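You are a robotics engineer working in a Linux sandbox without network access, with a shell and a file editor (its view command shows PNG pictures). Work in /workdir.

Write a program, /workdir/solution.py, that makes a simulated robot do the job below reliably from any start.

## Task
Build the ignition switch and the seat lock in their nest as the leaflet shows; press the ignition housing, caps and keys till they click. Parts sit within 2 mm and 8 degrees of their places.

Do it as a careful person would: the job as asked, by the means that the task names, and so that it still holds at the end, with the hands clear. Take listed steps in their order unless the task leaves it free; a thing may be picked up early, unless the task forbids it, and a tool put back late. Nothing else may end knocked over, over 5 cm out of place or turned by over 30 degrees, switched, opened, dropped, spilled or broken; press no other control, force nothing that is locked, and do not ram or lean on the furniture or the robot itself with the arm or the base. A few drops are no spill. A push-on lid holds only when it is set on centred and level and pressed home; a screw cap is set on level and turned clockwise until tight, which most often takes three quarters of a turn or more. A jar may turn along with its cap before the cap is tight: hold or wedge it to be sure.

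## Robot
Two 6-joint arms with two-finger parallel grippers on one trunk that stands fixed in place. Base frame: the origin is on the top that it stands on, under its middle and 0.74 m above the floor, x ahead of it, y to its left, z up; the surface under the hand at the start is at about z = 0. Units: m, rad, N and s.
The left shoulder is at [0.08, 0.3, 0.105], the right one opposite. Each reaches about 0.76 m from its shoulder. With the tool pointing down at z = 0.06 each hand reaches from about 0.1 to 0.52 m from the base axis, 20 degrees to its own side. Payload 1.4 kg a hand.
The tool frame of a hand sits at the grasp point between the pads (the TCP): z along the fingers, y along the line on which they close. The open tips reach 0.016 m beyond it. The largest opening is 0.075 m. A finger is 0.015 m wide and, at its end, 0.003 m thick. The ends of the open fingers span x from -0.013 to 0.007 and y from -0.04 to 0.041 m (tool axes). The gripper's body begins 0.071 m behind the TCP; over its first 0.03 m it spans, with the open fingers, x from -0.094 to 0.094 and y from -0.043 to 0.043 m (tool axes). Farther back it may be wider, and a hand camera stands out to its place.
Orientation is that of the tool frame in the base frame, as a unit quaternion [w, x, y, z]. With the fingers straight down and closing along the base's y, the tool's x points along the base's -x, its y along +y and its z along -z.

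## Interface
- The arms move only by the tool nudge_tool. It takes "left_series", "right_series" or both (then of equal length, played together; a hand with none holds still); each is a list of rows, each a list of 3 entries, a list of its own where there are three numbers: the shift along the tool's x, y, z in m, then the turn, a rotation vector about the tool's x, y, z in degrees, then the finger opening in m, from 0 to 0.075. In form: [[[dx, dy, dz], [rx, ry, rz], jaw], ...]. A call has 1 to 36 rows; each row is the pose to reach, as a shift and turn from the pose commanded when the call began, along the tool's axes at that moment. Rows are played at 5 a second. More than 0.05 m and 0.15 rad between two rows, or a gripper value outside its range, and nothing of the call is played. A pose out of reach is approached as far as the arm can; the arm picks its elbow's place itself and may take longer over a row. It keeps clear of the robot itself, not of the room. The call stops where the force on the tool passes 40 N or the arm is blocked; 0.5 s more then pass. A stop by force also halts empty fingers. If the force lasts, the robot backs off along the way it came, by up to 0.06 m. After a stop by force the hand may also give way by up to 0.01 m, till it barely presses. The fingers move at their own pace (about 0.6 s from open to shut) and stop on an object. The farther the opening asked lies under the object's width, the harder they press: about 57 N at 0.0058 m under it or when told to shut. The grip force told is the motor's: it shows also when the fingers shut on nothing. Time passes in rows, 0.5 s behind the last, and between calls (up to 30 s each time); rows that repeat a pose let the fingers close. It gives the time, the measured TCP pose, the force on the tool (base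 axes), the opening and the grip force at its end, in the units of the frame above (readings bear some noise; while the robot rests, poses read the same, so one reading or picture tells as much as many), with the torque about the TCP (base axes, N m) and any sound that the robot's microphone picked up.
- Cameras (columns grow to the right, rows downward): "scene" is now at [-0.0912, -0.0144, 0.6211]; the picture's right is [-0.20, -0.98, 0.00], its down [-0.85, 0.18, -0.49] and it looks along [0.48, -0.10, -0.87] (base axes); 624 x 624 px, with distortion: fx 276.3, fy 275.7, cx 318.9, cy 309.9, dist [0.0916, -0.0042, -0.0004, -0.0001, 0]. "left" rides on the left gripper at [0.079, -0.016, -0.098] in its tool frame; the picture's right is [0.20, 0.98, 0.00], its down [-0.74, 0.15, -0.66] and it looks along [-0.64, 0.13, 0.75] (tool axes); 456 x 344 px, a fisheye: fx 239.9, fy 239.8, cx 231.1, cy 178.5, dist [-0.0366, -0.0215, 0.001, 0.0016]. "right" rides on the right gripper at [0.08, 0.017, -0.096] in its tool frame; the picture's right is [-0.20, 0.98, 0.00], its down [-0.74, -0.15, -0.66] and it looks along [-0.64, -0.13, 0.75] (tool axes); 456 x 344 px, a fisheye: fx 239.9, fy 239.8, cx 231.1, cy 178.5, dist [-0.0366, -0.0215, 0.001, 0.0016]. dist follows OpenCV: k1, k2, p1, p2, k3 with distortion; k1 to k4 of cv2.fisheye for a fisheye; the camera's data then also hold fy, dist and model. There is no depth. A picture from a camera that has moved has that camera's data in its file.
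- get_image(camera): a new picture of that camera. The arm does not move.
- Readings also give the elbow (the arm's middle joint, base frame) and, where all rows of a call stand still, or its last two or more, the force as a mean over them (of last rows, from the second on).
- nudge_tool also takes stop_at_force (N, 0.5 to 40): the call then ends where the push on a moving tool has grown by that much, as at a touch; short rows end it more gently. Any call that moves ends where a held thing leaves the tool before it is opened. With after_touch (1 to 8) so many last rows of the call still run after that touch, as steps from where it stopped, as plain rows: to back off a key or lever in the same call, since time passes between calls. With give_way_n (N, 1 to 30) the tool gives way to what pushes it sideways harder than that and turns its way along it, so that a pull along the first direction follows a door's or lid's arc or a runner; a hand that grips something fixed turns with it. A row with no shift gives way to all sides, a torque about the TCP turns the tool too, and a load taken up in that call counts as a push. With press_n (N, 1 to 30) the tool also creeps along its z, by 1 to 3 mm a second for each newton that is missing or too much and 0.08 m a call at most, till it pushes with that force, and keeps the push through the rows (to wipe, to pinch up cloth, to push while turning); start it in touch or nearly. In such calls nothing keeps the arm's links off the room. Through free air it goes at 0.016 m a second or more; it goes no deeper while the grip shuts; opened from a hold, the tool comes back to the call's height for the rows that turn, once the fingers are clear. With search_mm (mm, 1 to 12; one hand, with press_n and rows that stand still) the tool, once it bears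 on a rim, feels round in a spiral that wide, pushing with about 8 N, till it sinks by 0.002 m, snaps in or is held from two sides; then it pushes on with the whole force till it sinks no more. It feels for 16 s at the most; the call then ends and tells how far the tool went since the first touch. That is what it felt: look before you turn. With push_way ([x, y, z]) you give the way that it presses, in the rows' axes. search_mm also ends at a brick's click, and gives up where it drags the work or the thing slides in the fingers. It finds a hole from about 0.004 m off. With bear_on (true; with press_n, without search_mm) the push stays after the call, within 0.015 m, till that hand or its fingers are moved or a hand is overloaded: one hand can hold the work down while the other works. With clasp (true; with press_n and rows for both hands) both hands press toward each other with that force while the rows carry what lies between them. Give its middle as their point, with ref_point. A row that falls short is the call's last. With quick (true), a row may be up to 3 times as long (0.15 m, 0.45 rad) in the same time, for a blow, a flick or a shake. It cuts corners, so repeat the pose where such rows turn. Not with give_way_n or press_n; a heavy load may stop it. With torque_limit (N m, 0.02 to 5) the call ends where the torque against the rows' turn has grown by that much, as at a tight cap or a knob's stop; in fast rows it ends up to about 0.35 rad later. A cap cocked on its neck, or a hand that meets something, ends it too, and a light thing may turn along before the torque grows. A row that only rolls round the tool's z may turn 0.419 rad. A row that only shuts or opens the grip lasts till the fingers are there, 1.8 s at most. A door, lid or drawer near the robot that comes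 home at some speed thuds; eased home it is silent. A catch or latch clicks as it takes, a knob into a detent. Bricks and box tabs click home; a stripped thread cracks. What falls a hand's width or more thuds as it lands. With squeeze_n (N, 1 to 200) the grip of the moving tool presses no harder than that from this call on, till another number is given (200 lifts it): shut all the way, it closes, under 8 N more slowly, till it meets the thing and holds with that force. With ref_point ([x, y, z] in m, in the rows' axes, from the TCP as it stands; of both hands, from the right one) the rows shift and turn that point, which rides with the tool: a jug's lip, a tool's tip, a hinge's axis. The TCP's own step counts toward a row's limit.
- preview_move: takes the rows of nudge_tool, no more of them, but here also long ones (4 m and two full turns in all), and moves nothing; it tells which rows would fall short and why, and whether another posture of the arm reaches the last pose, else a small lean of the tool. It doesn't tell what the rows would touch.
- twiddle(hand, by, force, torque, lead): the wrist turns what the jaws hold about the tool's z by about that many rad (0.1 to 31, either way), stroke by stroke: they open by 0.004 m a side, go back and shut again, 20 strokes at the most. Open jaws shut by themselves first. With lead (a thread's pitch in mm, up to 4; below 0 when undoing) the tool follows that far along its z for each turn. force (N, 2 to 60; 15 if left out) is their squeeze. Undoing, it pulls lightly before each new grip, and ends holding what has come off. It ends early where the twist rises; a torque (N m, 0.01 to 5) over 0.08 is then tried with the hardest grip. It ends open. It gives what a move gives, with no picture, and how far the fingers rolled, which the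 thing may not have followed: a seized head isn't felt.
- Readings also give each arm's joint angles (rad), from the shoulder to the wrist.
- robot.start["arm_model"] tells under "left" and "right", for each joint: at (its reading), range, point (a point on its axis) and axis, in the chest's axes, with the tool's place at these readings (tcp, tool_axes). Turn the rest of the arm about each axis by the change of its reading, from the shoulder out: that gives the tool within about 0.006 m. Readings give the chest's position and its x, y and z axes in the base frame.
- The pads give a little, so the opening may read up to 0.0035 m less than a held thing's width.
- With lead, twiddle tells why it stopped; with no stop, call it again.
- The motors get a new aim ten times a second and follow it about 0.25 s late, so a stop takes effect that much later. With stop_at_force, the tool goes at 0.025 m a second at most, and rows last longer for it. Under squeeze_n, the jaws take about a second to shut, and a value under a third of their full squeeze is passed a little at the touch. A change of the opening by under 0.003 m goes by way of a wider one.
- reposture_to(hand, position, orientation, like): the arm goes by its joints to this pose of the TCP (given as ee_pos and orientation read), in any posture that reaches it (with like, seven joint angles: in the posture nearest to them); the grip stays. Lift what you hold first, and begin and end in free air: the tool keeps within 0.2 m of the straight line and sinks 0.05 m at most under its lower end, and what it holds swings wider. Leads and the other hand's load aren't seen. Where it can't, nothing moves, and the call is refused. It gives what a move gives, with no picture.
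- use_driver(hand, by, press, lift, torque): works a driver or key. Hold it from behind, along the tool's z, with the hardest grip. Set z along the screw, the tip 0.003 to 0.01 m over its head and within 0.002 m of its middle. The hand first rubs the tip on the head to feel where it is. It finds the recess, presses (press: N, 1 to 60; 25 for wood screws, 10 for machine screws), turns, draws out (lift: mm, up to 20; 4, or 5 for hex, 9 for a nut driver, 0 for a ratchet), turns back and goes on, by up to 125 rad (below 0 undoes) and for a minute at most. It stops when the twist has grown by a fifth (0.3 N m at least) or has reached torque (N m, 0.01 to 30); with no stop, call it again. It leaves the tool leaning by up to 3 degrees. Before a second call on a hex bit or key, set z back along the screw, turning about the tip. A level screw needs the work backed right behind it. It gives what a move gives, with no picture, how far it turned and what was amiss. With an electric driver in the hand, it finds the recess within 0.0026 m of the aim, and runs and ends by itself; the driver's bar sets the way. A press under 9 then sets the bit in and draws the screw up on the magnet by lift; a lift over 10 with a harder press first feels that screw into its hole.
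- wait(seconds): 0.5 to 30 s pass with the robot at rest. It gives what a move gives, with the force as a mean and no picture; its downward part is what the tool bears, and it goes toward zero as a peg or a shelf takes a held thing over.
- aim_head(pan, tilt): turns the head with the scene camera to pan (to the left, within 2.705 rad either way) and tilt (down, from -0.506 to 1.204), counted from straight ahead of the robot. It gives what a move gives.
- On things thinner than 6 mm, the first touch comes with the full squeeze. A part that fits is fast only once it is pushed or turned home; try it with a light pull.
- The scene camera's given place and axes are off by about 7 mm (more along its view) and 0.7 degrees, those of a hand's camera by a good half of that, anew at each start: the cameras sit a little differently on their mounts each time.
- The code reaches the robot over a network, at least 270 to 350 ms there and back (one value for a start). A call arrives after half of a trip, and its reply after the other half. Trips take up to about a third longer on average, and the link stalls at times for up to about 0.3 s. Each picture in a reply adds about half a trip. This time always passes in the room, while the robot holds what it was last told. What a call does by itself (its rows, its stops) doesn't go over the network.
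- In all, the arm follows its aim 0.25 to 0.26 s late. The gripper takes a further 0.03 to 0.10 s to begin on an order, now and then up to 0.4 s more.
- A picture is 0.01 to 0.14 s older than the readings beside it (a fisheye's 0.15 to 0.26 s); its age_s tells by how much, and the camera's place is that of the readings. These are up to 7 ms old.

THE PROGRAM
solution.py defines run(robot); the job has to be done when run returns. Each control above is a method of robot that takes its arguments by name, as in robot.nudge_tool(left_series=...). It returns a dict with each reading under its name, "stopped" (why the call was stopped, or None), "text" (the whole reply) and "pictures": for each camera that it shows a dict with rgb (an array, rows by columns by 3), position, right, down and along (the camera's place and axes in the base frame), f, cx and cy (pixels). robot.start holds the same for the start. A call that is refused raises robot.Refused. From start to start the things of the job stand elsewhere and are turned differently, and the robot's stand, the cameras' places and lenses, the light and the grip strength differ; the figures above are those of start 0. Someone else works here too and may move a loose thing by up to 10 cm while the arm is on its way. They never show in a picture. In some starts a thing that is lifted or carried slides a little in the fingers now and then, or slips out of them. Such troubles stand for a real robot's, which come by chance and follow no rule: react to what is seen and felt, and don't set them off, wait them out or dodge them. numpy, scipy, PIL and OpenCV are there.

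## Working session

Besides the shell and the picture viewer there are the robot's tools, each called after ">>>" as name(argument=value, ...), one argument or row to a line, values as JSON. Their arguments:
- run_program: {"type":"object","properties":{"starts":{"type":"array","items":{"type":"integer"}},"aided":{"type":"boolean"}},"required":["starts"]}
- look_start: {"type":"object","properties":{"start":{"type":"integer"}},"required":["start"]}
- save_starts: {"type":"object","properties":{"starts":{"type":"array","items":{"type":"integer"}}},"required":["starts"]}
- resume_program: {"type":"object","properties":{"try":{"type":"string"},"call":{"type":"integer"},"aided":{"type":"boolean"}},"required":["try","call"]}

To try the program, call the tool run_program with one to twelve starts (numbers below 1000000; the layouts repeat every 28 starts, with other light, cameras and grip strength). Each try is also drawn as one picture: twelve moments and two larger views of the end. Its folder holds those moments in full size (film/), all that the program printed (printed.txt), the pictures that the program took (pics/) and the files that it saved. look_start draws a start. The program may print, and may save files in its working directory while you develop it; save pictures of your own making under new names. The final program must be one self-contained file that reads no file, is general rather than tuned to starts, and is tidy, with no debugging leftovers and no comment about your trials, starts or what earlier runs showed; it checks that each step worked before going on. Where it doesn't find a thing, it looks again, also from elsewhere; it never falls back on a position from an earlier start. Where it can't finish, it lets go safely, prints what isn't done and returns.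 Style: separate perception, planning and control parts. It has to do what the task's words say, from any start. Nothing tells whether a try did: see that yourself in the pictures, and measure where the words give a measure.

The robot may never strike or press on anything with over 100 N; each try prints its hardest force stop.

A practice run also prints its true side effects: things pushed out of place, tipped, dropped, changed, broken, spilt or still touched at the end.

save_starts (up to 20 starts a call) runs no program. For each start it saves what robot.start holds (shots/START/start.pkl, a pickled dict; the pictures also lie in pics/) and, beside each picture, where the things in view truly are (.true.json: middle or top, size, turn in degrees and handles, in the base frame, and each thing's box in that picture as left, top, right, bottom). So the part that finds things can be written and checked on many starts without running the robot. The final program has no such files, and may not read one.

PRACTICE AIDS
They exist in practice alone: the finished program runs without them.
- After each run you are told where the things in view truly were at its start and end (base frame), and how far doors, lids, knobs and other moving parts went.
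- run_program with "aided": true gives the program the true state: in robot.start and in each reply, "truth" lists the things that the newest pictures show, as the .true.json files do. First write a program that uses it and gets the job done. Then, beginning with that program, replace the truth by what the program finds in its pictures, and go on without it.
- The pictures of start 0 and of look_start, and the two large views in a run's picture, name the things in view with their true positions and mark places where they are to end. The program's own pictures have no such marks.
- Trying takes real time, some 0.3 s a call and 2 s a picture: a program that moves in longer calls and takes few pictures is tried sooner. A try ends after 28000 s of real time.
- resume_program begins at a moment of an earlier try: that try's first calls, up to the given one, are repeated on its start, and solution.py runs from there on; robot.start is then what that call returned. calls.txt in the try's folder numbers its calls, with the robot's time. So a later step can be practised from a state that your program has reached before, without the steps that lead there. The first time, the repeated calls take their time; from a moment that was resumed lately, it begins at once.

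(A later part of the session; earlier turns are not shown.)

```bash
cd /workdir; cat src/a_geometry.py src/b_shapes.py src/c_models.py
```

```text
"""Builds the scooter's ignition switch and seat lock in their nest.

Lengths are in metres (the drawings of the parts in millimetres), angles in radians.
A pose is a 4 x 4 matrix.  The world frame is that of the nest: its origin lies on the
table under the nest's middle, x points away from the robot and z up.
"""
from collections import namedtuple
from copy import copy
from functools import cache, partial
from itertools import product

import cv2
import numpy as np
from scipy.optimize import linear_sum_assignment
from scipy.spatial.transform import Rotation

MM = 1e-3
DEG = np.pi / 180
X, Y, Z = np.eye(3)
HANDS = ("left", "right")
WIDE_OPEN = 75 * MM


# ======================================================================== geometry

def skew(v):
    return np.array([[0, -v[2], v[1]], [v[2], 0, -v[0]], [-v[1], v[0], 0]])


def rotation(vector):
    return cv2.Rodrigues(np.asarray(vector, float))[0]


def rotvec(matrix):
    return cv2.Rodrigues(np.ascontiguousarray(matrix))[0].ravel()


def rotated(vectors, axis, angles):
    angles = np.asarray(angles)[..., None]
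    along = (vectors @ axis)[..., None] * axis
    return along + (vectors - along) * np.cos(angles) + np.cross(axis, vectors) * np.sin(angles)


def angle_about(axis, a, b):
    return np.arctan2(np.cross(a, b) @ axis, (a * b).sum(-1) - (a @ axis) * (b @ axis))


def frame(axes=np.eye(3), origin=(0, 0, 0)):
    pose = np.eye(4)
    pose[:3, :3], pose[:3, 3] = axes, origin
    return pose


def shift(x=0.0, y=0.0, z=0.0):
    return frame(origin=(x, y, z))


def turn(axis, angle):
    return frame(rotation(axis * angle))


def twist(step):
    """The pose for three shifts and a rotation vector."""
    return frame(rotation(step[3:]), step[:3])


def twist_about(pose, step):
    """The pose shifted, and turned about its own origin, along the outer frame's axes."""
    return frame(rotation(step[3:]) @ pose[:3, :3], pose[:3, 3] + step[:3])


def untwist(pose):
    return np.concatenate([pose[:3, 3], rotvec(pose[:3, :3])])


def inverse(pose):
    return frame(pose[:3, :3].T, -pose[:3, :3].T @ pose[:3, 3])


def adjoint(pose):
    """Carries a small twist from a frame's own axes into those that it is given in."""
    matrix = np.zeros((6, 6))
    matrix[:3, :3] = matrix[3:, 3:] = pose[:3, :3]
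    matrix[:3, 3:] = skew(pose[:3, 3]) @ pose[:3, :3]
    return matrix


def between(start, end, length, angle):
    """Poses along the straight way to the end, no farther apart than the length and the angle."""
    way = np.concatenate([end[:3, 3] - start[:3, 3], rotvec(end[:3, :3] @ start[:3, :3].T)])
    count = int(max(np.linalg.norm(way[:3]) / length, np.linalg.norm(way[3:]) / angle)) + 1
    return [twist_about(start, way * i / count) for i in range(1, count)] + [end]


def apply(pose, points):
    return points @ pose[:3, :3].T + pose[:3, 3]


def unit(vectors):
    return vectors / (np.linalg.norm(vectors, axis=-1, keepdims=True) + 1e-12)


def heading(vector):
    return np.arctan2(vector[1], vector[0])


def wrap(angle, period=2 * np.pi):
    return (angle + period / 2) % period - period / 2


def flat_distance(a, b):
    return np.hypot(a[0, 3] - b[0, 3], a[1, 3] - b[1, 3])


def tilt_of(pose):
    return np.arccos(np.clip(pose[2, 2], -1, 1))


# ======================================================================== perception: solid models

# Brightness and warmth of a material against the mat: on its sides, and facing up.
Paint = namedtuple("Paint", "side up")


class Cone:
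    """An upright cone frustum or cylinder; with cut, a hole of that form."""

    def __init__(self, paint, z0, z1, r0, r1=None, x=0, y=0, cut=False):
        r1 = r0 if r1 is None else r1
        self.paint, self.cut = paint, cut
        self.middle = np.array([x, y]) * MM
        self.ends = (z0 * MM, z1 * MM)
        self.slope = (r1 - r0) / (z1 - z0)
        self.radius = (r0 - self.slope * z0) * MM
        scale = 1 / np.hypot(1, self.slope)
        self.faces = [[0, 0, -self.slope * scale, scale, *self.middle], [0, 0, -1, 0, 0, 0], [0, 0, 1, 0, 0, 0]]
        around = np.arange(12) * np.pi / 6
        self.corners = MM * np.array([[x + r * np.cos(a), y + r * np.sin(a), z]
                                      for r, z in ((r0, z0), (r1, z1)) for a in around])

    def span(self, eye, rays):
        """Where the rays enter and leave, and through which faces."""
        dx, dy, dz = rays
        ox, oy = (float(v) for v in eye[:2] - self.middle)
        radius, growth = float(self.radius + self.slope * eye[2]), self.slope * dz
        a = dx * dx + dy * dy - growth * growth + 1e-9
        mid = (radius * growth - ox * dx - oy * dy) / a
        square = mid * mid - (ox * ox + oy * oy - radius * radius) / a
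        half = np.sqrt(np.abs(square))
        enter, leave = mid - half, np.where(square > 0, mid + half, -1)
        if self.slope:
            steep, widening = a < 0, growth > 0
            enter, leave = (np.where(steep, np.where(widening, mid + half, -9), enter),
                            np.where(steep, np.where(widening, 9, mid - half), leave))
        low, high = (float(z - eye[2]) / dz for z in self.ends)
        first, last = np.minimum(low, high), np.maximum(low, high)
        down = (dz < 0).view(np.int8)
        return (np.maximum(enter, first), np.minimum(leave, last),
                (first > enter) * (1 + down), (last < leave) * (2 - down))

    def contains(self, points):
        z = points[..., 2]
        off_axis = np.linalg.norm(points[..., :2] - self.middle, axis=-1)
        return (z > self.ends[0]) & (z < self.ends[1]) & (off_axis < self.radius + self.slope * z)


class Wedge:
    """The solid between two level rectangles, each (z, least x, most x, least y, most y)."""

    def __init__(self, paint, low, high, cut=False):
        self.paint, self.cut = paint, cut
        low, high = np.array(low) * MM, np.array(high) * MM
        slope = (high - low) / (high[0] - low[0])
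        planes = [[0, 0, -1, -low[0]], [0, 0, 1, high[0]]]
        for k, (axis, sign) in enumerate(product((X, Y), (-1, 1)), 1):
            planes.append(sign * np.append(axis - slope[k] * Z, low[k] - slope[k] * low[0]))
        self.planes = np.array(planes)
        self.faces = [[*unit(plane[:3]), 0, 0, 0] for plane in self.planes]
        self.corners = np.array([[x, y, s[0]] for s in (low, high) for x in s[1:3] for y in s[3:5]])

    def span(self, eye, rays):
        speed = self.planes[:, :3].astype(np.float32) @ rays + 1e-12
        reach = (self.planes[:, 3] - self.planes[:, :3] @ eye).astype(np.float32)[:, None] / speed
        enter, leave = np.where(speed < 0, reach, -9), np.where(speed > 0, reach, 9)
        faces = (leave.argmin(0) if self.cut else enter.argmax(0)).astype(np.int8)
        return enter.max(0), leave.min(0), faces, faces

    def contains(self, points):
        return (points @ self.planes[:, :3].T < self.planes[:, 3]).all(-1)

    def skin(self, spacing):
        """Points all over the faces, no farther apart than the spacing."""
        corners = self.corners.reshape(2, 2, 2, 3)
        counts = [int(np.linalg.norm(np.diff(corners, axis=k), axis=-1).max() / spacing) + 2 for k in range(3)]
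        shares = [np.linspace([1, 0], [0, 1], count) for count in counts]
        inner = np.pad(np.ones(np.array(counts) - 2, bool), 1)
        return np.einsum("ai,bj,ck,ijkd->abcd", *shares, corners)[~inner]


def block(paint, z0, z1, half_x, half_y, x=0, y=0, cut=False):
    sides = (x - half_x, x + half_x, y - half_y, y + half_y)
    return Wedge(paint, (z0, *sides), (z1, *sides), cut)


class Shape:
    """A union of solids, less those that are cuts."""

    def __init__(self, solids):
        self.solids = solids
        self.cut = np.array([s.cut for s in solids])
        self.first_face = np.cumsum([0] + [len(s.faces) for s in solids])
        self.faces = np.array([f for s in solids for f in s.faces], np.float32)
        self.faces[:, :4] *= np.array([1 - 2 * s.cut for s in solids for _ in s.faces])[:, None]
        self.paints = np.array([s.paint for s in solids for _ in s.faces], np.float32)
        self.hulls = [s.corners for s in solids if not s.cut]
        self.corners = np.vstack(self.hulls)
        self.low, self.high = self.corners.min(0), self.corners.max(0)
        self.middle = (self.low + self.high) / 2
        self.bounds = Wedge(None, *([z / MM, *np.c_[self.low, self.high][:2].ravel() / MM * 1.05]
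                                    for z in (self.low[2], self.high[2])))

    def contains(self, points):
        """Whether the points lie in the shape or in one of its holes."""
        return np.any([s.contains(points) for s in self.solids if not s.cut], axis=0)

    def cast(self, eye, rays):
        """For rays (3 x n) from the eye: the distance to the first face, and its number or -1."""
        depth, face = np.full(rays.shape[1], 9, np.float32), np.full(rays.shape[1], -1)
        enter, leave = self.bounds.span(eye, rays)[:2]
        near = np.flatnonzero(enter < leave)
        rays = np.ascontiguousarray(rays[:, near])
        enter, leave, face_in, face_out = (np.array(v) for v in zip(*(s.span(eye, rays) for s in self.solids)))
        cut = self.cut[:, None]
        hits = np.where(cut, leave, enter)
        behind = hits[:, None] + np.float32(2e-6)
        inside = (behind > enter) & (behind < leave)
        real = (enter < leave) & (hits > 0) & inside[:, ~self.cut].any(1) & ~inside[:, self.cut].any(1)
        solid, ray = np.where(real, hits, 9).argmin(0), np.arange(len(near))
        met = real[solid, ray]
        depth[near[met]] = hits[solid, ray][met]
        face[near[met]] = (self.first_face[solid] + np.where(cut, face_out, face_in)[solid, ray])[met]
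        return depth, face

    def render(self, pose, eye, rays):
        """Depth, face numbers and expected tones along a grid of rays, all given in the world."""
        eye = apply(inverse(pose), eye)
        local = pose[:3, :3].T.astype(np.float32) @ rays.reshape(-1, 3).T + 1e-9
        depth, face = self.cast(eye, local)
        met = np.flatnonzero(face >= 0)
        faces, ray = self.faces[face[met]], local[:, met].T
        normal = faces[:, :3].copy()
        normal[:, :2] += faces[:, 3:4] * unit(eye[:2] + ray[:, :2] * depth[met, None] - faces[:, 4:])
        mirrored = ray - 2 * (ray * normal).sum(1, keepdims=True) * normal
        sky = np.clip(0.5 + 1.5 * mirrored @ pose[2, :3], 0, 1)[:, None]
        tones = np.zeros((len(face), 2), np.float32)
        tones[met] = self.paints[face[met], 0] * (1 - sky) + self.paints[face[met], 1] * sky
        grid = rays.shape[:-1]
        return depth.reshape(grid), face.reshape(grid), tones.reshape(*grid, 2)


Body = namedtuple("Body", "shape pose")


def hulls_of(bodies):
    """The corners of all convex pieces of the bodies, in the world."""
    return [apply(body.pose, hull) for body in bodies for hull in body.shape.hulls]


def grown(hull, margin):
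    """The corners of a convex piece with a margin all round."""
    ball = margin * unit(np.array([v for v in product((-1, 0, 1), repeat=3) if any(v)], float))
    return (np.asarray(hull)[:, None] + ball).reshape(-1, 3)


BLACK = Paint((-0.21, 0.0), (-0.23, 0.0))
HOLLOW = Paint((-0.24, -0.04), (-0.27, -0.05))
FINGER = Paint((-0.38, 0.0), (-0.41, 0.07))
SLATE = Paint((-0.23, 0.0), (-0.15, 0.09))
CREAM = Paint((0.03, 0.34), (0.41, 0.83))
POCKET = Paint((0.0, 0.3), (-0.13, 0.12))
LABEL = Paint((0.13, 0.44), (0.14, 0.51))
SLOT = Paint((-0.04, 0.22), (0.01, 0.29))
STEEL = Paint((0.0, 0.1), (0.2, 0.35))
ZINC = Paint((0.0, 0.04), (0.1, 0.19))
BORE = Paint((-0.15, 0.0), (-0.2, -0.03))
GLINT = Paint((-0.08, 0.05), (0.28, 0.3))
CHROME = Paint((-0.06, 0.0), (0.02, 0.25))
GREASED = Paint((-0.17, 0.0), (-0.05, 0.34))
BLUE = Paint((-0.15, -0.44), (-0.08, -0.2))


def finger_shape(opening):
    """Both fingers in the tool's frame."""
    # z, the back and the front along x, the inner and the outer face along y
    sections = [(-66, -50, 7.4, 3.1, 24), (-47.3, -47.2, 7.4, 3.1, 21.9), (-7, -23.7, 7, 0.3, 6.4), (16, -4.7, 7, 0, 3)]
    solids = []
    for side in (1, -1):
        levels = [(z, back, front, *sorted(side * (opening / MM / 2 + y) for y in faces))
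                  for z, back, front, *faces in sections]
        solids += [Wedge(FINGER, a, b) for a, b in zip(levels, levels[1:])]
    return Shape(solids)


def nest_shape():
    return Shape([
        block(SLATE, 0, 6.1, 42.2, 88.2), block(CREAM, 6.1, 12, 30, 70),
        block(LABEL, 6.1, 6.25, 4.9, 23.4, x=-36.1, y=32), block(LABEL, 6.1, 6.25, 4.9, 17.2, x=-36.1, y=-42),
        Cone(POCKET, 6.15, 12.01, 15.5, y=32, cut=True), block(POCKET, 6.15, 12.01, 12.3, 6.6, x=-12.3, y=32, cut=True),
        Cone(POCKET, 6.15, 12.01, 11.5, y=-42, cut=True), block(POCKET, 6.15, 12.01, 8.8, 4.6, x=8.8, y=-42, cut=True),
        Cone(STEEL, 12, 29.7, 2.3, y=10), Cone(STEEL, 12, 29.7, 2.3, y=54)])


def rack_solids(height):
    return [block(SLATE, 0, 3, 17.2, 53.1), block(CREAM, 3, height, 17.1, 38.2)]


def bevelled(paint, edge, z0, z1, radius, bevel):
    """A cylinder whose upper edge is broken."""
    return [Cone(paint, z0, z1 - bevel, radius), Cone(edge, z1 - bevel, z1 - 0.02, radius, radius - bevel),
            Cone(paint, z1 - 1, z1, radius - bevel - 0.02)]


def housing_solids(radius, shoulder, neck):
    return bevelled(ZINC, GLINT, 0, shoulder, radius, 0.8) + bevelled(ZINC, GLINT, shoulder, 29, neck, 0.7) + [
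        Cone(BORE, 2, 29, 7, cut=True), Cone(GLINT, 27.5, 29.01, 7, 7.75, cut=True)]


def ear_solids(z0, z1, reach, radius, hole):
    return [block(ZINC, z0, z1 - 0.01, radius, reach)] + [
        solid for y in (-reach, reach)
        for solid in (Cone(ZINC, z0, z1, radius, y=y), Cone(HOLLOW, z0 - 0.1, z1 + 0.1, hole, y=y, cut=True))]


def cap_solids(paint, edge, radius, height, hole):
    return bevelled(paint, edge, 0, height, radius, 0.9) + [
        Cone(HOLLOW, -0.1, height - 3, radius - 2.6, cut=True), Cone(paint, height - 3.1, height, hole, cut=True),
        Cone(edge, height - 0.5, height + 0.01, hole, hole + 0.5, cut=True)]


def key_solids(y=0, foot=0):
    # z, half the width, half the thickness
    blade = (0, 0.8, 1), (4, 3.5, 1), (28.4, 3.5, 1)
    bow = (28.4, 8.2, 2.5), (32.3, 11.1, 2.8), (48.5, 11.1, 2.8), (50.6, 8.6, 2.5)
    solids = []
    for paint, sections in ((STEEL, blade), (BLACK, bow)):
        levels = [(foot + z, -wide, wide, y - thick, y + thick) for z, wide, thick in sections]
        solids += [Wedge(paint, a, b) for a, b in zip(levels, levels[1:])]
    return solids


# Each part stands on z = 0 round its own z axis, and is turned as it is to sit in the nest.
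SHAPES = {
    "nest": nest_shape(),
    "key holder": Shape(rack_solids(33.5) + [block(POCKET, 6, 34, 4.3, 1.3, y=y, cut=True) for y in (-21, 21)]),
    "full key holder": Shape(rack_solids(33.5) + key_solids(-21, 5.7) + key_solids(21, 5.7)),
    "barrel stand": Shape(rack_solids(18.6) + [Cone(POCKET, 3, 19, 6.9, y=y, cut=True) for y in (-21, 21)]),
    "contact block": Shape([Cone(BLACK, 0, 14, 15), block(BLACK, 0, 14.05, 12, 6, x=-12),
                            Cone(CREAM, 14, 19, 10), block(SLOT, 15.5, 20, 2.2, 4.3, cut=True)]),
    "ignition housing": Shape(housing_solids(14.05, 22, 10.7) + ear_solids(0, 5, 22, 7.3, 3.35)),
    "seat housing": Shape(housing_solids(11, 23, 9.25) + ear_solids(9.4, 11.9, 15.4, 5.35, 2.6)
                          + [block(ZINC, 0, 12.2, 4.5, 4, x=12.5)]),
    "barrel": Shape([block(GREASED, 0, 3, 1.5, 4), Cone(GREASED, 3, 29.4, 6.2), Cone(BLUE, 29.4, 32.4, 7.5),
                     Cone(GREASED, 32.4, 34, 6.7), block(HOLLOW, 28, 35, 4, 1.27, cut=True)]),
    "black cap": Shape(cap_solids(BLACK, BLACK, 14.1, 16, 5.85)),
    "silver cap": Shape(cap_solids(CHROME, GLINT, 12.1, 15, 5.45)),
    "key": Shape(key_solids()),
    "leaflet": Shape([block(LABEL, 0, 13.5 * step, 97 - 3.9 * step, 212, x=90 + 3.9 * step) for step in range(1, 21)]),
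    "gripper": Shape([block(FINGER, -101, -71, 47, 65, x=-47), block(FINGER, -125, -71, 50, 43, x=50),
                      block(FINGER, -250, -101, 45, 45, x=-44)]),
}
```

```bash
cd /workdir; cat src/d_vision.py
```

```text
# ======================================================================== perception: pictures

def blur(image, sigma):
    return cv2.GaussianBlur(image, (0, 0), sigma).reshape(image.shape)


def sample(image, pixels):
    return cv2.remap(image, pixels.astype(np.float32), None, cv2.INTER_LINEAR)


class View:
    """One picture: its lens, its camera's pose, and its colours as tones against the mat."""

    GLARE = 1.8         # highlights are cut off at this multiple of the mat's colour
    HAND_ROWS = 262     # the gripper's body fills a hand camera's picture below this row

    def __init__(self, picture):
        u, _, vt = np.linalg.svd(np.array([picture["right"], picture["down"], picture["along"]]).T)
        self.pose = frame(u @ vt, picture["position"])
        self.focal = np.array([picture["f"], picture["fy"]])
        self.centre = np.array([picture["cx"], picture["cy"]])
        self.rgb = np.asarray(picture["rgb"], np.float32)
        self.valid = np.ones(self.rgb.shape[:2], np.float32)
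        k, angle = picture["dist"], np.linspace(0, 1.15, 600)
        if picture["model"] == "fisheye":
            radius = angle * np.polyval([k[3], k[2], k[1], k[0], 1], angle ** 2)
            self.valid[self.rgb.max(2) < 3] = 0
            self.valid[self.HAND_ROWS:] = 0
        else:
            angle = angle[angle < 1.0]
            radius = np.tan(angle) * np.polyval([k[4], k[1], k[0], 1], np.tan(angle) ** 2)
        self.lens = angle, radius
        self.fingers, self.robot = [], []
        self.mat = self._mat_colour()
        light = np.minimum(self.rgb / self.mat, self.GLARE) ** 2
        self.tones = np.dstack([(light.mean(2) - 1) / 2, light[..., 0] - light[..., 2]]).astype(np.float32)

    def _mat_colour(self):
        colours = self.rgb[::4, ::4][self.valid[::4, ::4] > 0]
        blueness = (colours[:, 2] - colours[:, 0]) / (colours.sum(1) + 60)
        return np.median(colours[blueness > np.percentile(blueness, 95) - 0.03], axis=0)

    @property
    def eye(self):
        return self.pose[:3, 3]

    def pixels(self, points):
        seen = apply(inverse(self.pose), points)
        off_axis = np.hypot(seen[..., 0], seen[..., 1]) + 1e-12
        radius = np.interp(np.arctan2(off_axis, seen[..., 2]), *self.lens, right=3)
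        return seen[..., :2] * (radius / off_axis)[..., None] * self.focal + self.centre

    def rays(self, pixels):
        flat = (pixels - self.centre) / self.focal
        radius = np.hypot(flat[..., 0], flat[..., 1]) + 1e-12
        angle = np.interp(radius, *self.lens[::-1])
        seen = np.concatenate([flat * (np.sin(angle) / radius)[..., None], np.cos(angle)[..., None]], -1)
        return seen @ self.pose[:3, :3].T

    def on_level(self, pixels, height):
        rays = self.rays(pixels)
        return self.eye + rays * (height - self.eye[2]) / np.minimum(rays[..., 2:], -1e-3)

    def size_of(self, body):
        """How many pixels across the body appears."""
        return np.ptp(self.pixels(apply(body.pose, body.shape.corners)), axis=0).max()

    def shows(self, point, border=0):
        u, v = self.pixels(point)
        rows, columns = self.valid.shape
        return border <= u < columns - border and border <= v < rows - border and self.valid[int(v), int(u)] > 0


class Patch:
    """The part of a view round some points, on a grid of the given step."""

    def __init__(self, view, points, margin, step, hiding=(), depth=9):
        pixels = view.pixels(points)
        size = np.array(view.valid.shape[::-1])
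        self.low = np.clip(pixels.min(0) - margin, -20, size - 10)
        self.step, self.view = step, view
        high = np.clip(pixels.max(0) + margin, self.low + 12 * step, size + 20)
        self.grid = np.dstack(np.meshgrid(*(np.arange(a, b, step) for a, b in zip(self.low, high))))
        self.rays = view.rays(self.grid).astype(np.float32)
        self.tones = sample(blur(view.tones, 0.45 * step) if step > 1.2 else view.tones, self.grid)
        valid = sample(view.valid, self.grid) > 0.99
        for body in hiding:
            valid &= body.shape.render(body.pose, view.eye, self.rays)[0] >= depth
        self.valid = cv2.erode(valid.astype(np.float32), np.ones((2 * int(np.ceil(2 / step)) + 1,) * 2))

    def detail(self, image, sigma):
        """The image less its surroundings, judged from the valid pixels alone."""
        valid = self.valid[..., None]
        return (image - blur(image * valid, sigma) / (blur(valid, sigma) + 1e-3)) * valid


Match = namedtuple("Match", "score pose")


def best_match(view, shape, poses, reach, hiding=(), across=28):
    """Slides a rendering of each pose over the view by up to reach pixels; the best one.

    The score is 1 for a perfect likeness.  The pose is moved sideways as seen from the camera.
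    """
    points = np.vstack([apply(pose, shape.corners) for pose in poses])
    step = max(0.8, view.size_of(Body(shape, poses[0])) / across)
    model = Patch(view, points, 5 * step, step)
    model.valid[:] = 1
    slack = int(np.ceil(reach / step))
    seen = Patch(view, points, (5 + slack) * step, step, hiding)
    actual = seen.detail(blur(seen.tones, 0.6), 4)
    if any(a < m for a, m in zip(actual.shape, model.tones.shape)):
        return Match(-1, poses[0])
    power = (actual ** 2).sum(2)
    best = Match(-1, poses[0])
    for pose in poses:
        _, face, tones = shape.render(pose, view.eye, model.rays)
        support = cv2.dilate((face >= 0).astype(np.float32), np.ones((5, 5)))
        expected = model.detail(blur(tones, np.hypot(0.6, 0.8 / step)), 4) * support[..., None]
        energy = (expected ** 2).sum(2)
        shared, found, visible = (cv2.matchTemplate(a, b, cv2.TM_CCORR)
                                  for a, b in ((actual, expected), (power, support), (seen.valid, energy)))
        score = 2 * shared / (found + visible + 0.2 * (energy.sum() - visible) + 1e-6)
        _, top, _, where = cv2.minMaxLoc(score)
        if top > best.score:
            middle = apply(pose, shape.middle)
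            ray = view.rays(view.pixels(middle) + seen.low - model.low + np.array(where) * step)
            moved = view.eye + ray * np.linalg.norm(middle - view.eye) - middle
            best = Match(top, frame(origin=moved) @ pose)
    return best


Fit = namedtuple("Fit", "pose information likeness visible")


class Fitter:
    """Fits a shape's pose to a patch, in front of known bodies; each face's tone may differ from its paint."""

    SHARPNESS = 0.8         # blur of the lens, in pixels
    SURROUND = 3.0          # tones are compared with their surroundings over so many grid steps
    PAINT_SPREAD = 0.2
    SHEEN = 0.4             # how much a tone may vary across its face, against the paint's spread
    NOISE = 0.02
    CORRELATION = 12        # so many neighbouring pixels count as one reading

    def __init__(self, patch, backdrop=()):
        self.patch = patch
        self.sigma = np.hypot(0.6, self.SHARPNESS / patch.step)
        self.actual = patch.detail(blur(patch.tones, 0.6), self.SURROUND)
        along_u, along_v = np.gradient(patch.rays, axis=1), np.gradient(patch.rays, axis=0)
        area = (np.cross(along_u, along_v) * patch.rays).sum(2, keepdims=True) + 1e-12
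        self.dual = np.cross(along_v, patch.rays) / area, np.cross(patch.rays, along_u) / area
        size = patch.valid.shape
        self.far_depth, self.far_face = np.full(size, 9, np.float32), np.full(size, -1)
        self.far_tones = np.zeros((*size, 2), np.float32)
        for number, body in enumerate(backdrop, 1):
            depth, face, tones = body.shape.render(body.pose, patch.view.eye, patch.rays)
            nearer = depth < self.far_depth
            self.far_depth[nearer], self.far_tones[nearer] = depth[nearer], tones[nearer]
            self.far_face[nearer] = face[nearer] + 200 * number

    def _layers(self, face):
        """For each face that matters its mask, and for the larger ones two ramps across it."""
        counts = np.bincount(face[self.used] + 1, minlength=2)[1:]
        self.faces = np.argsort(-counts)[:min(30, max(1, (counts >= 3).sum()))]
        masks = (face[..., None] == self.faces).astype(np.float32)
        layers, large = [masks], masks[..., :max(1, min(12, (counts >= 30).sum()))]
        for ramp in np.indices(face.shape, np.float32)[..., None]:
            area = large.sum((0, 1)) + 1e-6
            ramp = (ramp - (ramp * large).sum((0, 1)) / area) * large
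            layers.append(ramp * self.SHEEN / np.sqrt((ramp ** 2).sum((0, 1)) / area + 1))
        return np.dstack(layers)

    def explain(self, shape, pose):
        """Renders the shape and chooses the faces' tones; keeps what the pose step needs."""
        patch = self.patch
        depth, face, tones = shape.render(pose, patch.view.eye, patch.rays)
        self.body = (face >= 0) & (depth < self.far_depth + 0.3 * MM)
        self.depth = np.where(self.body, depth, 9).astype(np.float32)
        self.used = cv2.dilate(self.body.astype(np.float32), np.ones((5, 5))) * patch.valid > 0
        tones = np.where(self.body[..., None], tones, self.far_tones)
        layers = blur(np.dstack([tones, self._layers(np.where(self.body, face, self.far_face))]), self.sigma)
        detail = patch.detail(layers, self.SURROUND)[self.used]
        actual, self.basis = self.actual[self.used], detail[:, 2:]
        stiffness = np.eye(self.basis.shape[1]) * self.CORRELATION * (self.NOISE / self.PAINT_SPREAD) ** 2
        self.weight = np.ones(len(actual), np.float32)
        for _ in range(2):
            self.inverse = np.linalg.inv((self.basis.T * self.weight) @ self.basis + stiffness)
            self.repaint = self.inverse @ ((self.basis.T * self.weight) @ (actual - detail[:, :2]))
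            self.residual = actual - detail[:, :2] - self.basis @ self.repaint
            error = (self.residual ** 2).sum(1)
            self.noise = np.median(np.append(error, 0)) + self.NOISE ** 2 / 4
            self.weight = 1 / (1 + error / (9 * self.noise))
        self.image = (layers[..., :2] + layers[..., 2:] @ self.repaint).astype(np.float32)
        behind = self.far_tones + (self.far_face[..., None] == self.faces) @ self.repaint[:len(self.faces)]
        self.behind = blur(behind.astype(np.float32), self.sigma)
        bare = actual - patch.detail(self.behind, self.SURROUND)[self.used]
        self.likeness = 1 - (error.sum() + 1e-6) / ((bare ** 2).sum() + 1e-6)

    def gain(self, shape, pose):
        """The share of all the patch's detail that the shape explains, less the cost of repainting it."""
        self.explain(shape, pose)
        repainting = (self.repaint ** 2).sum() * self.CORRELATION * (self.NOISE / self.PAINT_SPREAD) ** 2
        explained = (self.actual[self.used] ** 2).sum() - (self.residual ** 2).sum() - repainting
        return explained / ((self.actual ** 2).sum() + 1e-6)

    def slopes(self, pose):
        """How the used pixels change with a twist of the pose in its own axes."""
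        patch = self.patch
        depth = cv2.erode(self.depth, np.ones((5, 5)))[..., None]
        free = 1 - blur(self.body.astype(np.float32), self.sigma)[..., None]
        pull = sum((np.gradient(self.image, axis=axis) - free * np.gradient(self.behind, axis=axis))[..., None]
                   * (dual / depth)[:, :, None] for axis, dual in zip((1, 0), self.dual)) @ pose[:3, :3]
        points = apply(inverse(pose), patch.view.eye + patch.rays * np.minimum(depth, 1))
        slopes = -np.concatenate([pull, np.cross(points[:, :, None], pull)], -1)
        slopes = slopes.reshape(*depth.shape[:2], 12).astype(np.float32)
        return patch.detail(slopes, self.SURROUND)[self.used].reshape(-1, 2, 6)

    def normal_equations(self, slopes):
        matrix, vector = 0, 0
        for channel in range(2):
            weighted = slopes[:, channel].T.astype(float) * self.weight
            coupling = weighted @ self.basis
            matrix += weighted @ slopes[:, channel] - coupling @ self.inverse @ coupling.T
            vector += weighted @ self.residual[:, channel]
        scale = 1 / (self.noise * self.CORRELATION)
        return matrix * scale, vector * scale


def fit_pose(view, shape, pose, spread, hiding=(), backdrop=(), start=None, across=(30, 70), rounds=4):
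    """Refines a pose that is known to within spread (six numbers, or a covariance, in its own axes)."""
    prior = np.linalg.inv(spread if np.ndim(spread) == 2 else np.diag(np.square(spread)))
    found = pose if start is None else start
    for size in across:
        step = max(0.6, view.size_of(Body(shape, found)) / size)
        fitter = Fitter(Patch(view, apply(found, shape.corners), 7 * step, step, hiding), backdrop)
        for _ in range(rounds):
            fitter.explain(shape, found)
            matrix, vector = fitter.normal_equations(fitter.slopes(found))
            change = np.linalg.solve(matrix + prior, vector - prior @ untwist(inverse(pose) @ found))
            found = found @ twist(change)
            if change @ (matrix + prior) @ change < 0.5:
                break
    visible = (fitter.body * fitter.patch.valid).sum() / (fitter.body.sum() + 1)
    return Fit(found, matrix, fitter.likeness, visible)
```

```bash
cd /workdir; cat src/e_kinematics.py src/f_survey.py
```

```text
# ======================================================================== perception: the arms' true poses

def read_pose(reply, hand):
    w, x, y, z = reply[f"{hand}_orientation"]
    return frame(Rotation.from_quat([x, y, z, w]).as_matrix(), reply[f"{hand}_ee_pos"])


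class Chain:
    """An arm's kinematics as the robot reckons them, in the base frame."""

    # Rough masses of the links (kg), each taken to lie midway to the next joint.
    MASSES = np.array([0.1, 1.4, 1.0, 0.45, 0.4, 0.8])

    def __init__(self, start, hand):
        model = start["arm_model"][hand]
        chest = frame(np.array(start["chest axes"]).T, start["chest position"])
        self.hand = hand
        self.real = [i for i, axis in enumerate(model["axis"]) if any(axis)]
        self.rest = np.array(model["at"])[self.real]
        self.low, self.high = np.array(model["range"])[self.real].T
        self.axes = unit(np.array(model["axis"])[self.real]) @ chest[:3, :3].T
        self.points = apply(chest, np.array(model["point"])[self.real])
        self.screws = [np.pad(skew(axis) @ shift(*-point)[:3], ((0, 1), (0, 0))) for axis, point in zip(self.axes, self.points)]
        self.tool = chest @ frame(rotation(rotvec(np.array(model["tool_axes"]).T)), model["tcp"])

    def forward(self, joints):
        """The tool's pose, and the joints' places and axes."""
        axes, origin = np.eye(3), np.zeros(3)
        places, directions = np.empty((6, 3)), np.empty((6, 3))
        for i, (axis, point, angle) in enumerate(zip(self.axes, self.points, joints - self.rest)):
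            places[i], directions[i] = axes @ point + origin, axes @ axis
            axes = axes @ rotation(axis * angle)
            origin = places[i] - axes @ point
        return frame(axes, origin) @ self.tool, places, directions

    def pose(self, joints):
        """The tool's pose, for one set of joint angles or many."""
        pose = np.eye(4)
        for screw, angle in zip(self.screws, (joints - self.rest).T[..., None, None]):
            pose = pose @ (np.eye(4) + np.sin(angle) * screw + (1 - np.cos(angle)) * screw @ screw)
        return pose @ self.tool

    def jacobian(self, joints):
        """The tool's pose, and its speed and spin for each joint."""
        pose, places, directions = self.forward(joints)
        return pose, np.vstack([np.cross(directions, pose[:3, 3] - places).T, directions.T])

    def solve(self, poses):
        """The joint angles, elbow up, for one pose or many; NaN out of reach.  Limits are not looked at."""
        swivel, pitch, _, _, sideways, roll = self.axes
        foot, shoulder, elbow, wrist, pivot, hand = self.points
        centre = hand + roll * (roll @ (pivot - hand))
        motion = poses @ inverse(self.tool)
        goal, goal_roll, goal_side = (motion[..., :3, :3] @ v for v in (centre, roll, sideways))
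        goal = goal + motion[..., :3, 3] - foot
        first = angle_about(swivel, centre - foot, goal)
        goal, goal_roll, goal_side = (rotated(v, swivel, -first) for v in (goal, goal_roll, goal_side))
        total = angle_about(pitch, np.cross(pitch, roll), np.cross(pitch, goal_roll))
        span = goal + foot - shoulder - rotated(centre - wrist, pitch, total)
        upper, lower = elbow - shoulder, wrist - elbow
        a, b = np.linalg.norm(upper), np.linalg.norm(lower)
        cosine = ((span ** 2).sum(-1) - a * a - b * b) / (2 * a * b)
        third = np.arccos(np.where(np.abs(cosine) <= 1, cosine, np.nan)) - angle_about(pitch, upper, lower)
        second = angle_about(pitch, upper + rotated(lower, pitch, third), span)
        fifth = angle_about(sideways, roll, rotated(goal_roll, pitch, -total))
        sixth = angle_about(roll, sideways, rotated(rotated(goal_side, pitch, -total), sideways, -fifth))
        middle = (self.low + self.high) / 2
        return middle + wrap(self.rest + np.stack([first, second, third, total - second - third, fifth, sixth], -1) - middle)

    def read(self, reply):
        """The joint angles, sharpened by the finer reading of the tool's place."""
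        joints = np.array(reply[f"{self.hand}_joint angles"])[self.real]
        pose, jacobian = self.jacobian(joints)
        lever = jacobian[:3]
        miss = np.array(reply[f"{self.hand}_ee_pos"]) - pose[:3, 3]
        return joints + lever.T @ np.linalg.solve(lever @ lever.T + 0.06 * np.eye(3), miss)

    def hulls(self, joints, margin):
        """Convex pieces that enclose the arm and its open hand, with a margin in millimetres."""
        pose, (foot, shoulder, elbow, wrist, _, hand), _ = self.forward(joints)
        links = ((foot, shoulder, 45), (shoulder, elbow, 40), (elbow, wrist, 70), (wrist, hand, 45))
        parts = hulls_of([Body(SHAPES["gripper"], pose), Body(finger_shape(WIDE_OPEN), pose)])
        return [grown([a, b], (radius + margin) * MM) for a, b, radius in links] + [grown(hull, margin * MM) for hull in parts]

    def load(self, joints):
        """The torque of the arm's own weight on each joint."""
        pose, places, directions = self.forward(joints)
        middles = (places + np.vstack([places[1:], pose[:3, 3]])) / 2
        borne = np.triu(np.ones((6, 6))) * self.MASSES
        levers = borne @ middles - borne.sum(1)[:, None] * places
        return -9.81 * (directions[:, 0] * levers[:, 1] - directions[:, 1] * levers[:, 0])


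# Joint readings, and the side (-1 to 1) on which each joint's play was last taken up.
Stance = namedtuple("Stance", "hand joints sides")
Sighting = namedtuple("Sighting", "stance load landmark seen weight")


class Calibration:
    """Learns from the hand cameras where the tools truly are in the world.

    The unknowns are the robot's pose in the world, each arm's errors, and the poses of
    the things sighted on the table.  All sightings are adjusted together.
    """

    # name: (expected values, their spreads)
    ARM_ERRORS = {
        "foot": (np.zeros(6), np.repeat([3 * MM, 0.009], 3)),
        "offset": (np.zeros(6), np.array([0.012, 0.012, 0.012, 0.04, 0.04, 0.04])),
        "sag": (np.array([0, 0, 0, 7, 7, 0]) * 1e-3, np.array([1, 1, 1, 4, 4, 1]) * 1e-3),
        "play": (np.array([-2.3, -0.2, 0, -0.35, -1, -0.7]) * 1e-3, np.array([1, 0.3, 0.3, 1, 1, 1]) * 1e-3),
        "gain": (np.zeros(6), np.full(6, 0.006)),
        "mount": (np.zeros(6), np.repeat([4 * MM, 0.004], 3)),
    }
    STAND_SPREAD = np.array([20 * MM, 20 * MM, 6 * MM, 0.006, 0.006, 0.02])
    JITTER = np.repeat([0.2 * MM, 0.001], 3)     # what the model leaves unexplained in a tool's pose
    MID_JOINTS = np.array([0.8, 0.5, 1.3, 1.2, 1.57, 0])

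    def __init__(self, chains, mounts, stand):
        self.chains, self.mounts, self.stand = chains, mounts, stand
        blocks = [(np.zeros(6), self.STAND_SPREAD)] + list(self.ARM_ERRORS.values()) * 2
        self.expected, self.spread = (np.concatenate(column) for column in zip(*blocks))
        self.values = self.expected.copy()
        self.covariance = np.diag(self.spread ** 2)
        size = 6 * len(self.ARM_ERRORS)
        self.slots = {hand: slice(6 + i * size, 6 + (i + 1) * size) for i, hand in enumerate(HANDS)}
        self.landmarks = []
        self.sightings = []

    def errors(self, hand):
        return dict(zip(self.ARM_ERRORS, self.values[self.slots[hand]].reshape(-1, 6)))

    def footing(self, hand):
        """The pose of the base frame in the world, as it holds for this arm."""
        foot = frame(origin=self.chains[hand].points[0])
        return twist(self.values[:6]) @ self.stand @ foot @ twist(self.errors(hand)["foot"]) @ inverse(foot)

    def joint_errors(self, stance, load=None):
        errors = self.errors(stance.hand)
        load = self.chains[stance.hand].load(stance.joints) if load is None else load
        return (errors["offset"] + errors["sag"] * load + errors["play"] * stance.sides
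                + errors["gain"] * (stance.joints - self.MID_JOINTS))

    def tool(self, stance):
        return self.footing(stance.hand) @ self.chains[stance.hand].pose(stance.joints + self.joint_errors(stance))

    def mount(self, hand):
        return twist(self.errors(hand)["mount"]) @ self.mounts[hand]

    def place(self, view):
        """Gives a hand camera's view the pose that now holds for it."""
        view.tool = self.tool(view.stance)
        view.pose = view.tool @ self.mount(view.stance.hand)
        view.fingers = [Body(finger_shape(view.opening), view.tool)]
        return view

    def joints_for(self, poses, stance):
        """The readings at which the tool truly has these poses, its joints' play lying as in the stance."""
        true = self.chains[stance.hand].solve(inverse(self.footing(stance.hand)) @ poses)
        if true.ndim == 1 and np.isfinite(true).all():
            stance = stance._replace(joints=true - self.joint_errors(stance))
        return true - self.joint_errors(stance)

    def add_landmark(self, pose, spread):
        """A thing that stands still on the table; its number."""
        self.landmarks.append((pose, slice(len(self.values), len(self.values) + 6)))
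        self.values, self.expected = np.append(self.values, np.zeros(6)), np.append(self.expected, np.zeros(6))
        self.spread = np.append(self.spread, spread)
        self.covariance = np.pad(self.covariance, (0, 6))
        self.covariance[-6:, -6:] = np.diag(np.square(spread))
        return len(self.landmarks) - 1

    def landmark(self, number):
        pose, slot = self.landmarks[number]
        return twist_about(pose, self.values[slot])

    def _predict(self, stance, load, landmark):
        """A thing's pose as the camera should see it (the fingers' for no landmark), with its slopes."""
        hand, slopes = stance.hand, np.zeros((6, len(self.values)))
        if landmark is None:
            slopes[:, self.slots[hand]][:, -6:] = -np.eye(6)
            return inverse(self.mount(hand)), slopes, np.zeros((6, 6))
        chain, footing, thing = self.chains[hand], self.footing(hand), self.landmark(landmark)
        tool, places, directions = chain.forward(stance.joints + self.joint_errors(stance, load))
        back = inverse(thing) @ footing
        screws = adjoint(back) @ np.vstack([np.cross(places, directions).T, directions.T])
        by_tool = adjoint(back @ tool)
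        slopes[:, :6] = -adjoint(inverse(thing))
        slopes[:, self.slots[hand]] = -np.hstack([
            adjoint(back @ frame(origin=chain.points[0])), screws, screws * load, screws * stance.sides,
            screws * (stance.joints - self.MID_JOINTS), by_tool])
        slopes[:, self.landmarks[landmark][1]] = adjoint(frame(thing[:3, :3].T))
        return inverse(back @ tool @ self.mount(hand)), slopes, by_tool * self.JITTER ** 2 @ by_tool.T

    def doubt(self, stance, landmark):
        """The covariance of a thing's pose, in its own axes, as seen from this stance."""
        _, slopes, jitter = self._predict(stance, self.chains[stance.hand].load(stance.joints), landmark)
        return slopes @ self.covariance @ slopes.T + jitter

    def add_sighting(self, stance, landmark, seen, covariance):
        """Takes in a thing's pose in the camera's frame, with the covariance in the thing's own axes."""
        load = self.chains[stance.hand].load(stance.joints)
        weight = np.linalg.inv(covariance + self._predict(stance, load, landmark)[2])
        self.sightings.append(Sighting(stance, load, landmark, seen, weight))
        for _ in range(6):
            if self._adjust() < 1:
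                break

    def _adjust(self):
        matrix = np.diag(self.spread ** -2)
        vector = (self.expected - self.values) / self.spread ** 2
        for sighting in self.sightings:
            predicted, slopes, _ = self._predict(sighting.stance, sighting.load, sighting.landmark)
            miss = untwist(inverse(predicted) @ sighting.seen)
            pull = slopes.T @ sighting.weight
            if sighting is not self.sightings[-1]:
                pull /= 1 + max(0, miss @ sighting.weight @ miss - 12) / 12
            matrix += pull @ slopes
            vector += pull @ miss
        self.covariance = np.linalg.inv(matrix)
        step = self.covariance @ vector
        self.values += step
        return step @ vector


def mounting(calibration, margin=0):
    """Convex pieces that enclose the head's pole and the arms' feet, with a margin in millimetres."""
    solids = [Cone(None, 0, 35, 54 + margin), block(None, 0, 95, 38, 38)]
    for chain in calibration.chains.values():
        x, y, _ = chain.points[0] / MM
        solids += [block(None, 0, 12, 38 + margin, 102 + margin, x, y), Cone(None, 0, 150, 48 + margin, x=x, y=y)]
    pole = grown([(0, 0, 0.08), (-0.15, 0, 0.55)], (22 + 2 * margin) * MM)
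    return [apply(calibration.stand, hull) for hull in [pole] + [solid.corners for solid in solids]]


# ======================================================================== perception: the table from above

class Grid:
    """Square cells on the table round a middle; rows run along x."""

    HALF = np.array([0.5, 0.8])

    def __init__(self, cell, middle=(0, 0)):
        self.cell, self.low = cell, np.array(middle) - self.HALF
        self.size = tuple(np.round(2 * self.HALF / cell).astype(int))

    def place(self, cells):
        return self.low + np.asarray(cells) * self.cell

    def fill(self, image, points, value):
        """Paints the convex outline of some points into an image of the grid."""
        cells = np.clip((points[:, :2] - self.low) / self.cell, -2e4, 2e4)[:, ::-1]
        cv2.fillConvexPoly(image, cv2.convexHull(np.round(cells * 8).astype(np.int32)), value, shift=3)

    def disc(self, radius):
        return cv2.getStructuringElement(cv2.MORPH_ELLIPSE, (2 * round(radius / self.cell) + 1,) * 2)

    def peaks(self, image, apart, least):
        """The places of the image's peaks, the highest first."""
        cells = np.argwhere((image >= cv2.dilate(image, self.disc(apart))) & (image > least))
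        return list(self.place(cells[np.argsort(-image[tuple(cells.T)])]))


class Overview(Grid):
    """A view laid out on a level: its brightness, and its hue (0 for the blue mat, more for warmer things)."""

    def __init__(self, view, level=0.0, middle=(0, 0)):
        super().__init__(2.5 * MM, middle)
        self.view, self.level = view, level
        self.points = np.dstack([self.place(np.moveaxis(np.indices(self.size), 0, 2)), np.full(self.size, level)])
        pixels = view.pixels(self.points)
        light = np.log(sample(blur(view.rgb, 0.6), pixels) + 8) - np.log(view.mat + 8).astype(np.float32)
        self.brightness, self.hue = light.mean(2), light[..., 0] - light[..., 2]
        self.seen = sample(view.valid, pixels) > 0.99
        self.seen &= ~self.behind(view.robot)

    def behind(self, hulls):
        """The cells that the convex pieces cover in the view."""
        eye, covered = self.view.eye, np.zeros(self.size, np.uint8)
        for hull in hulls:
            if hull[:, 2].min() < eye[2]:
                drop = np.maximum(eye[2] - hull[:, 2:], 0.01)
                self.fill(covered, eye + (hull - eye) * (eye[2] - self.level) / drop, 1)
        return covered > 0

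    def has_seen(self, spot):
        """Whether the spot and all round it are in sight."""
        return self.seen[np.linalg.norm(self.points[..., :2] - spot, axis=2) < 25 * MM].all()

    def mat_edges(self):
        """The least and the most x and y of the mat."""
        mat = cv2.morphologyEx((self.seen & (self.hue < 0.07)).astype(np.uint8), cv2.MORPH_OPEN, self.disc(10 * MM))
        _, labels, sizes, _ = cv2.connectedComponentsWithStats(mat)
        mat = np.isin(labels, 1 + np.flatnonzero(sizes[1:, cv2.CC_STAT_AREA] * self.cell ** 2 > 0.01))
        spans = [np.flatnonzero(mat.sum(axis) * self.cell > 0.04)[[0, -1]] for axis in (1, 0)]
        return self.place(np.transpose(spans))

    def crop(self, edges):
        self.seen &= ((self.points[..., :2] > edges[0]) & (self.points[..., :2] < edges[1])).all(2)
        return self

    def cartons(self):
        """Convex pieces that enclose the brown things."""
        count, labels, sizes, _ = cv2.connectedComponentsWithStats((self.seen & (self.hue > 0.55)).astype(np.uint8))
        hulls = []
        for label in range(1, count):
            if sizes[label, cv2.CC_STAT_AREA] * self.cell ** 2 > 0.001:
                outline = self.place(cv2.convexHull(np.argwhere(labels == label))[:, 0])
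                hulls.append(np.vstack([np.insert(outline, 2, z, axis=1) for z in (0, 0.1)]))
        return hulls

    def leaflet(self):
        """The best match for the straight edge on which the white leaflet stands."""
        white = (np.clip((self.hue - 0.15) / 0.08, -1, 1) * self.seen).astype(np.float32)
        offsets = np.dstack(np.mgrid[-110:111, -110:111]) * self.cell
        best = Match(-1, None)
        for yaw in np.arange(-30, 31, 1.5) * DEG:
            ahead, aside = np.moveaxis(offsets @ rotation(Z * yaw)[:2, :2], 2, 0)
            inside = (ahead > 0) & (np.abs(aside) < 0.21)
            kernel = (np.abs(ahead) < 0.025) * (np.abs(aside) < 0.25) * np.where(inside, 1, -1).astype(np.float32)
            _, top, _, where = cv2.minMaxLoc(cv2.filter2D(white, -1, kernel / np.abs(kernel).sum(), borderType=0))
            if top > best.score:
                best = Match(top, shift(*self.place(where[::-1])) @ turn(Z, yaw))
        return best

    def fixture(self, name, known):
        """The best match for a fixture among the cream-coloured things."""
        free = self.seen & ~self.behind(known)
        cream = blur((free & (self.hue > 0.27) & (self.hue < 0.55)).astype(np.float32), 15 * MM / self.cell)
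        matches = [best_match(self.view, SHAPES[name], [shift(*spot) @ turn(Z, yaw * DEG) for yaw in range(-30, 31, 10)],
                              reach=20, across=40) for spot in self.peaks(cream, 60 * MM, 0.25)[:8]]
        return max(matches, key=lambda match: match.score, default=Match(-1, None))

    def odd_spots(self, known):
        """Where something small stands out from the mat, apart from the known things."""
        free = cv2.erode((self.seen & ~self.behind(known)).astype(np.float32), self.disc(7.5 * MM))
        detail = 0
        for image in (self.brightness, 1.5 * self.hue):
            detail += (image - blur(image * free, 4) / (blur(free, 4) + 1e-3)) ** 2
        return self.peaks(np.sqrt(blur(detail * free, 2.5)), 25 * MM, 0.09)
```

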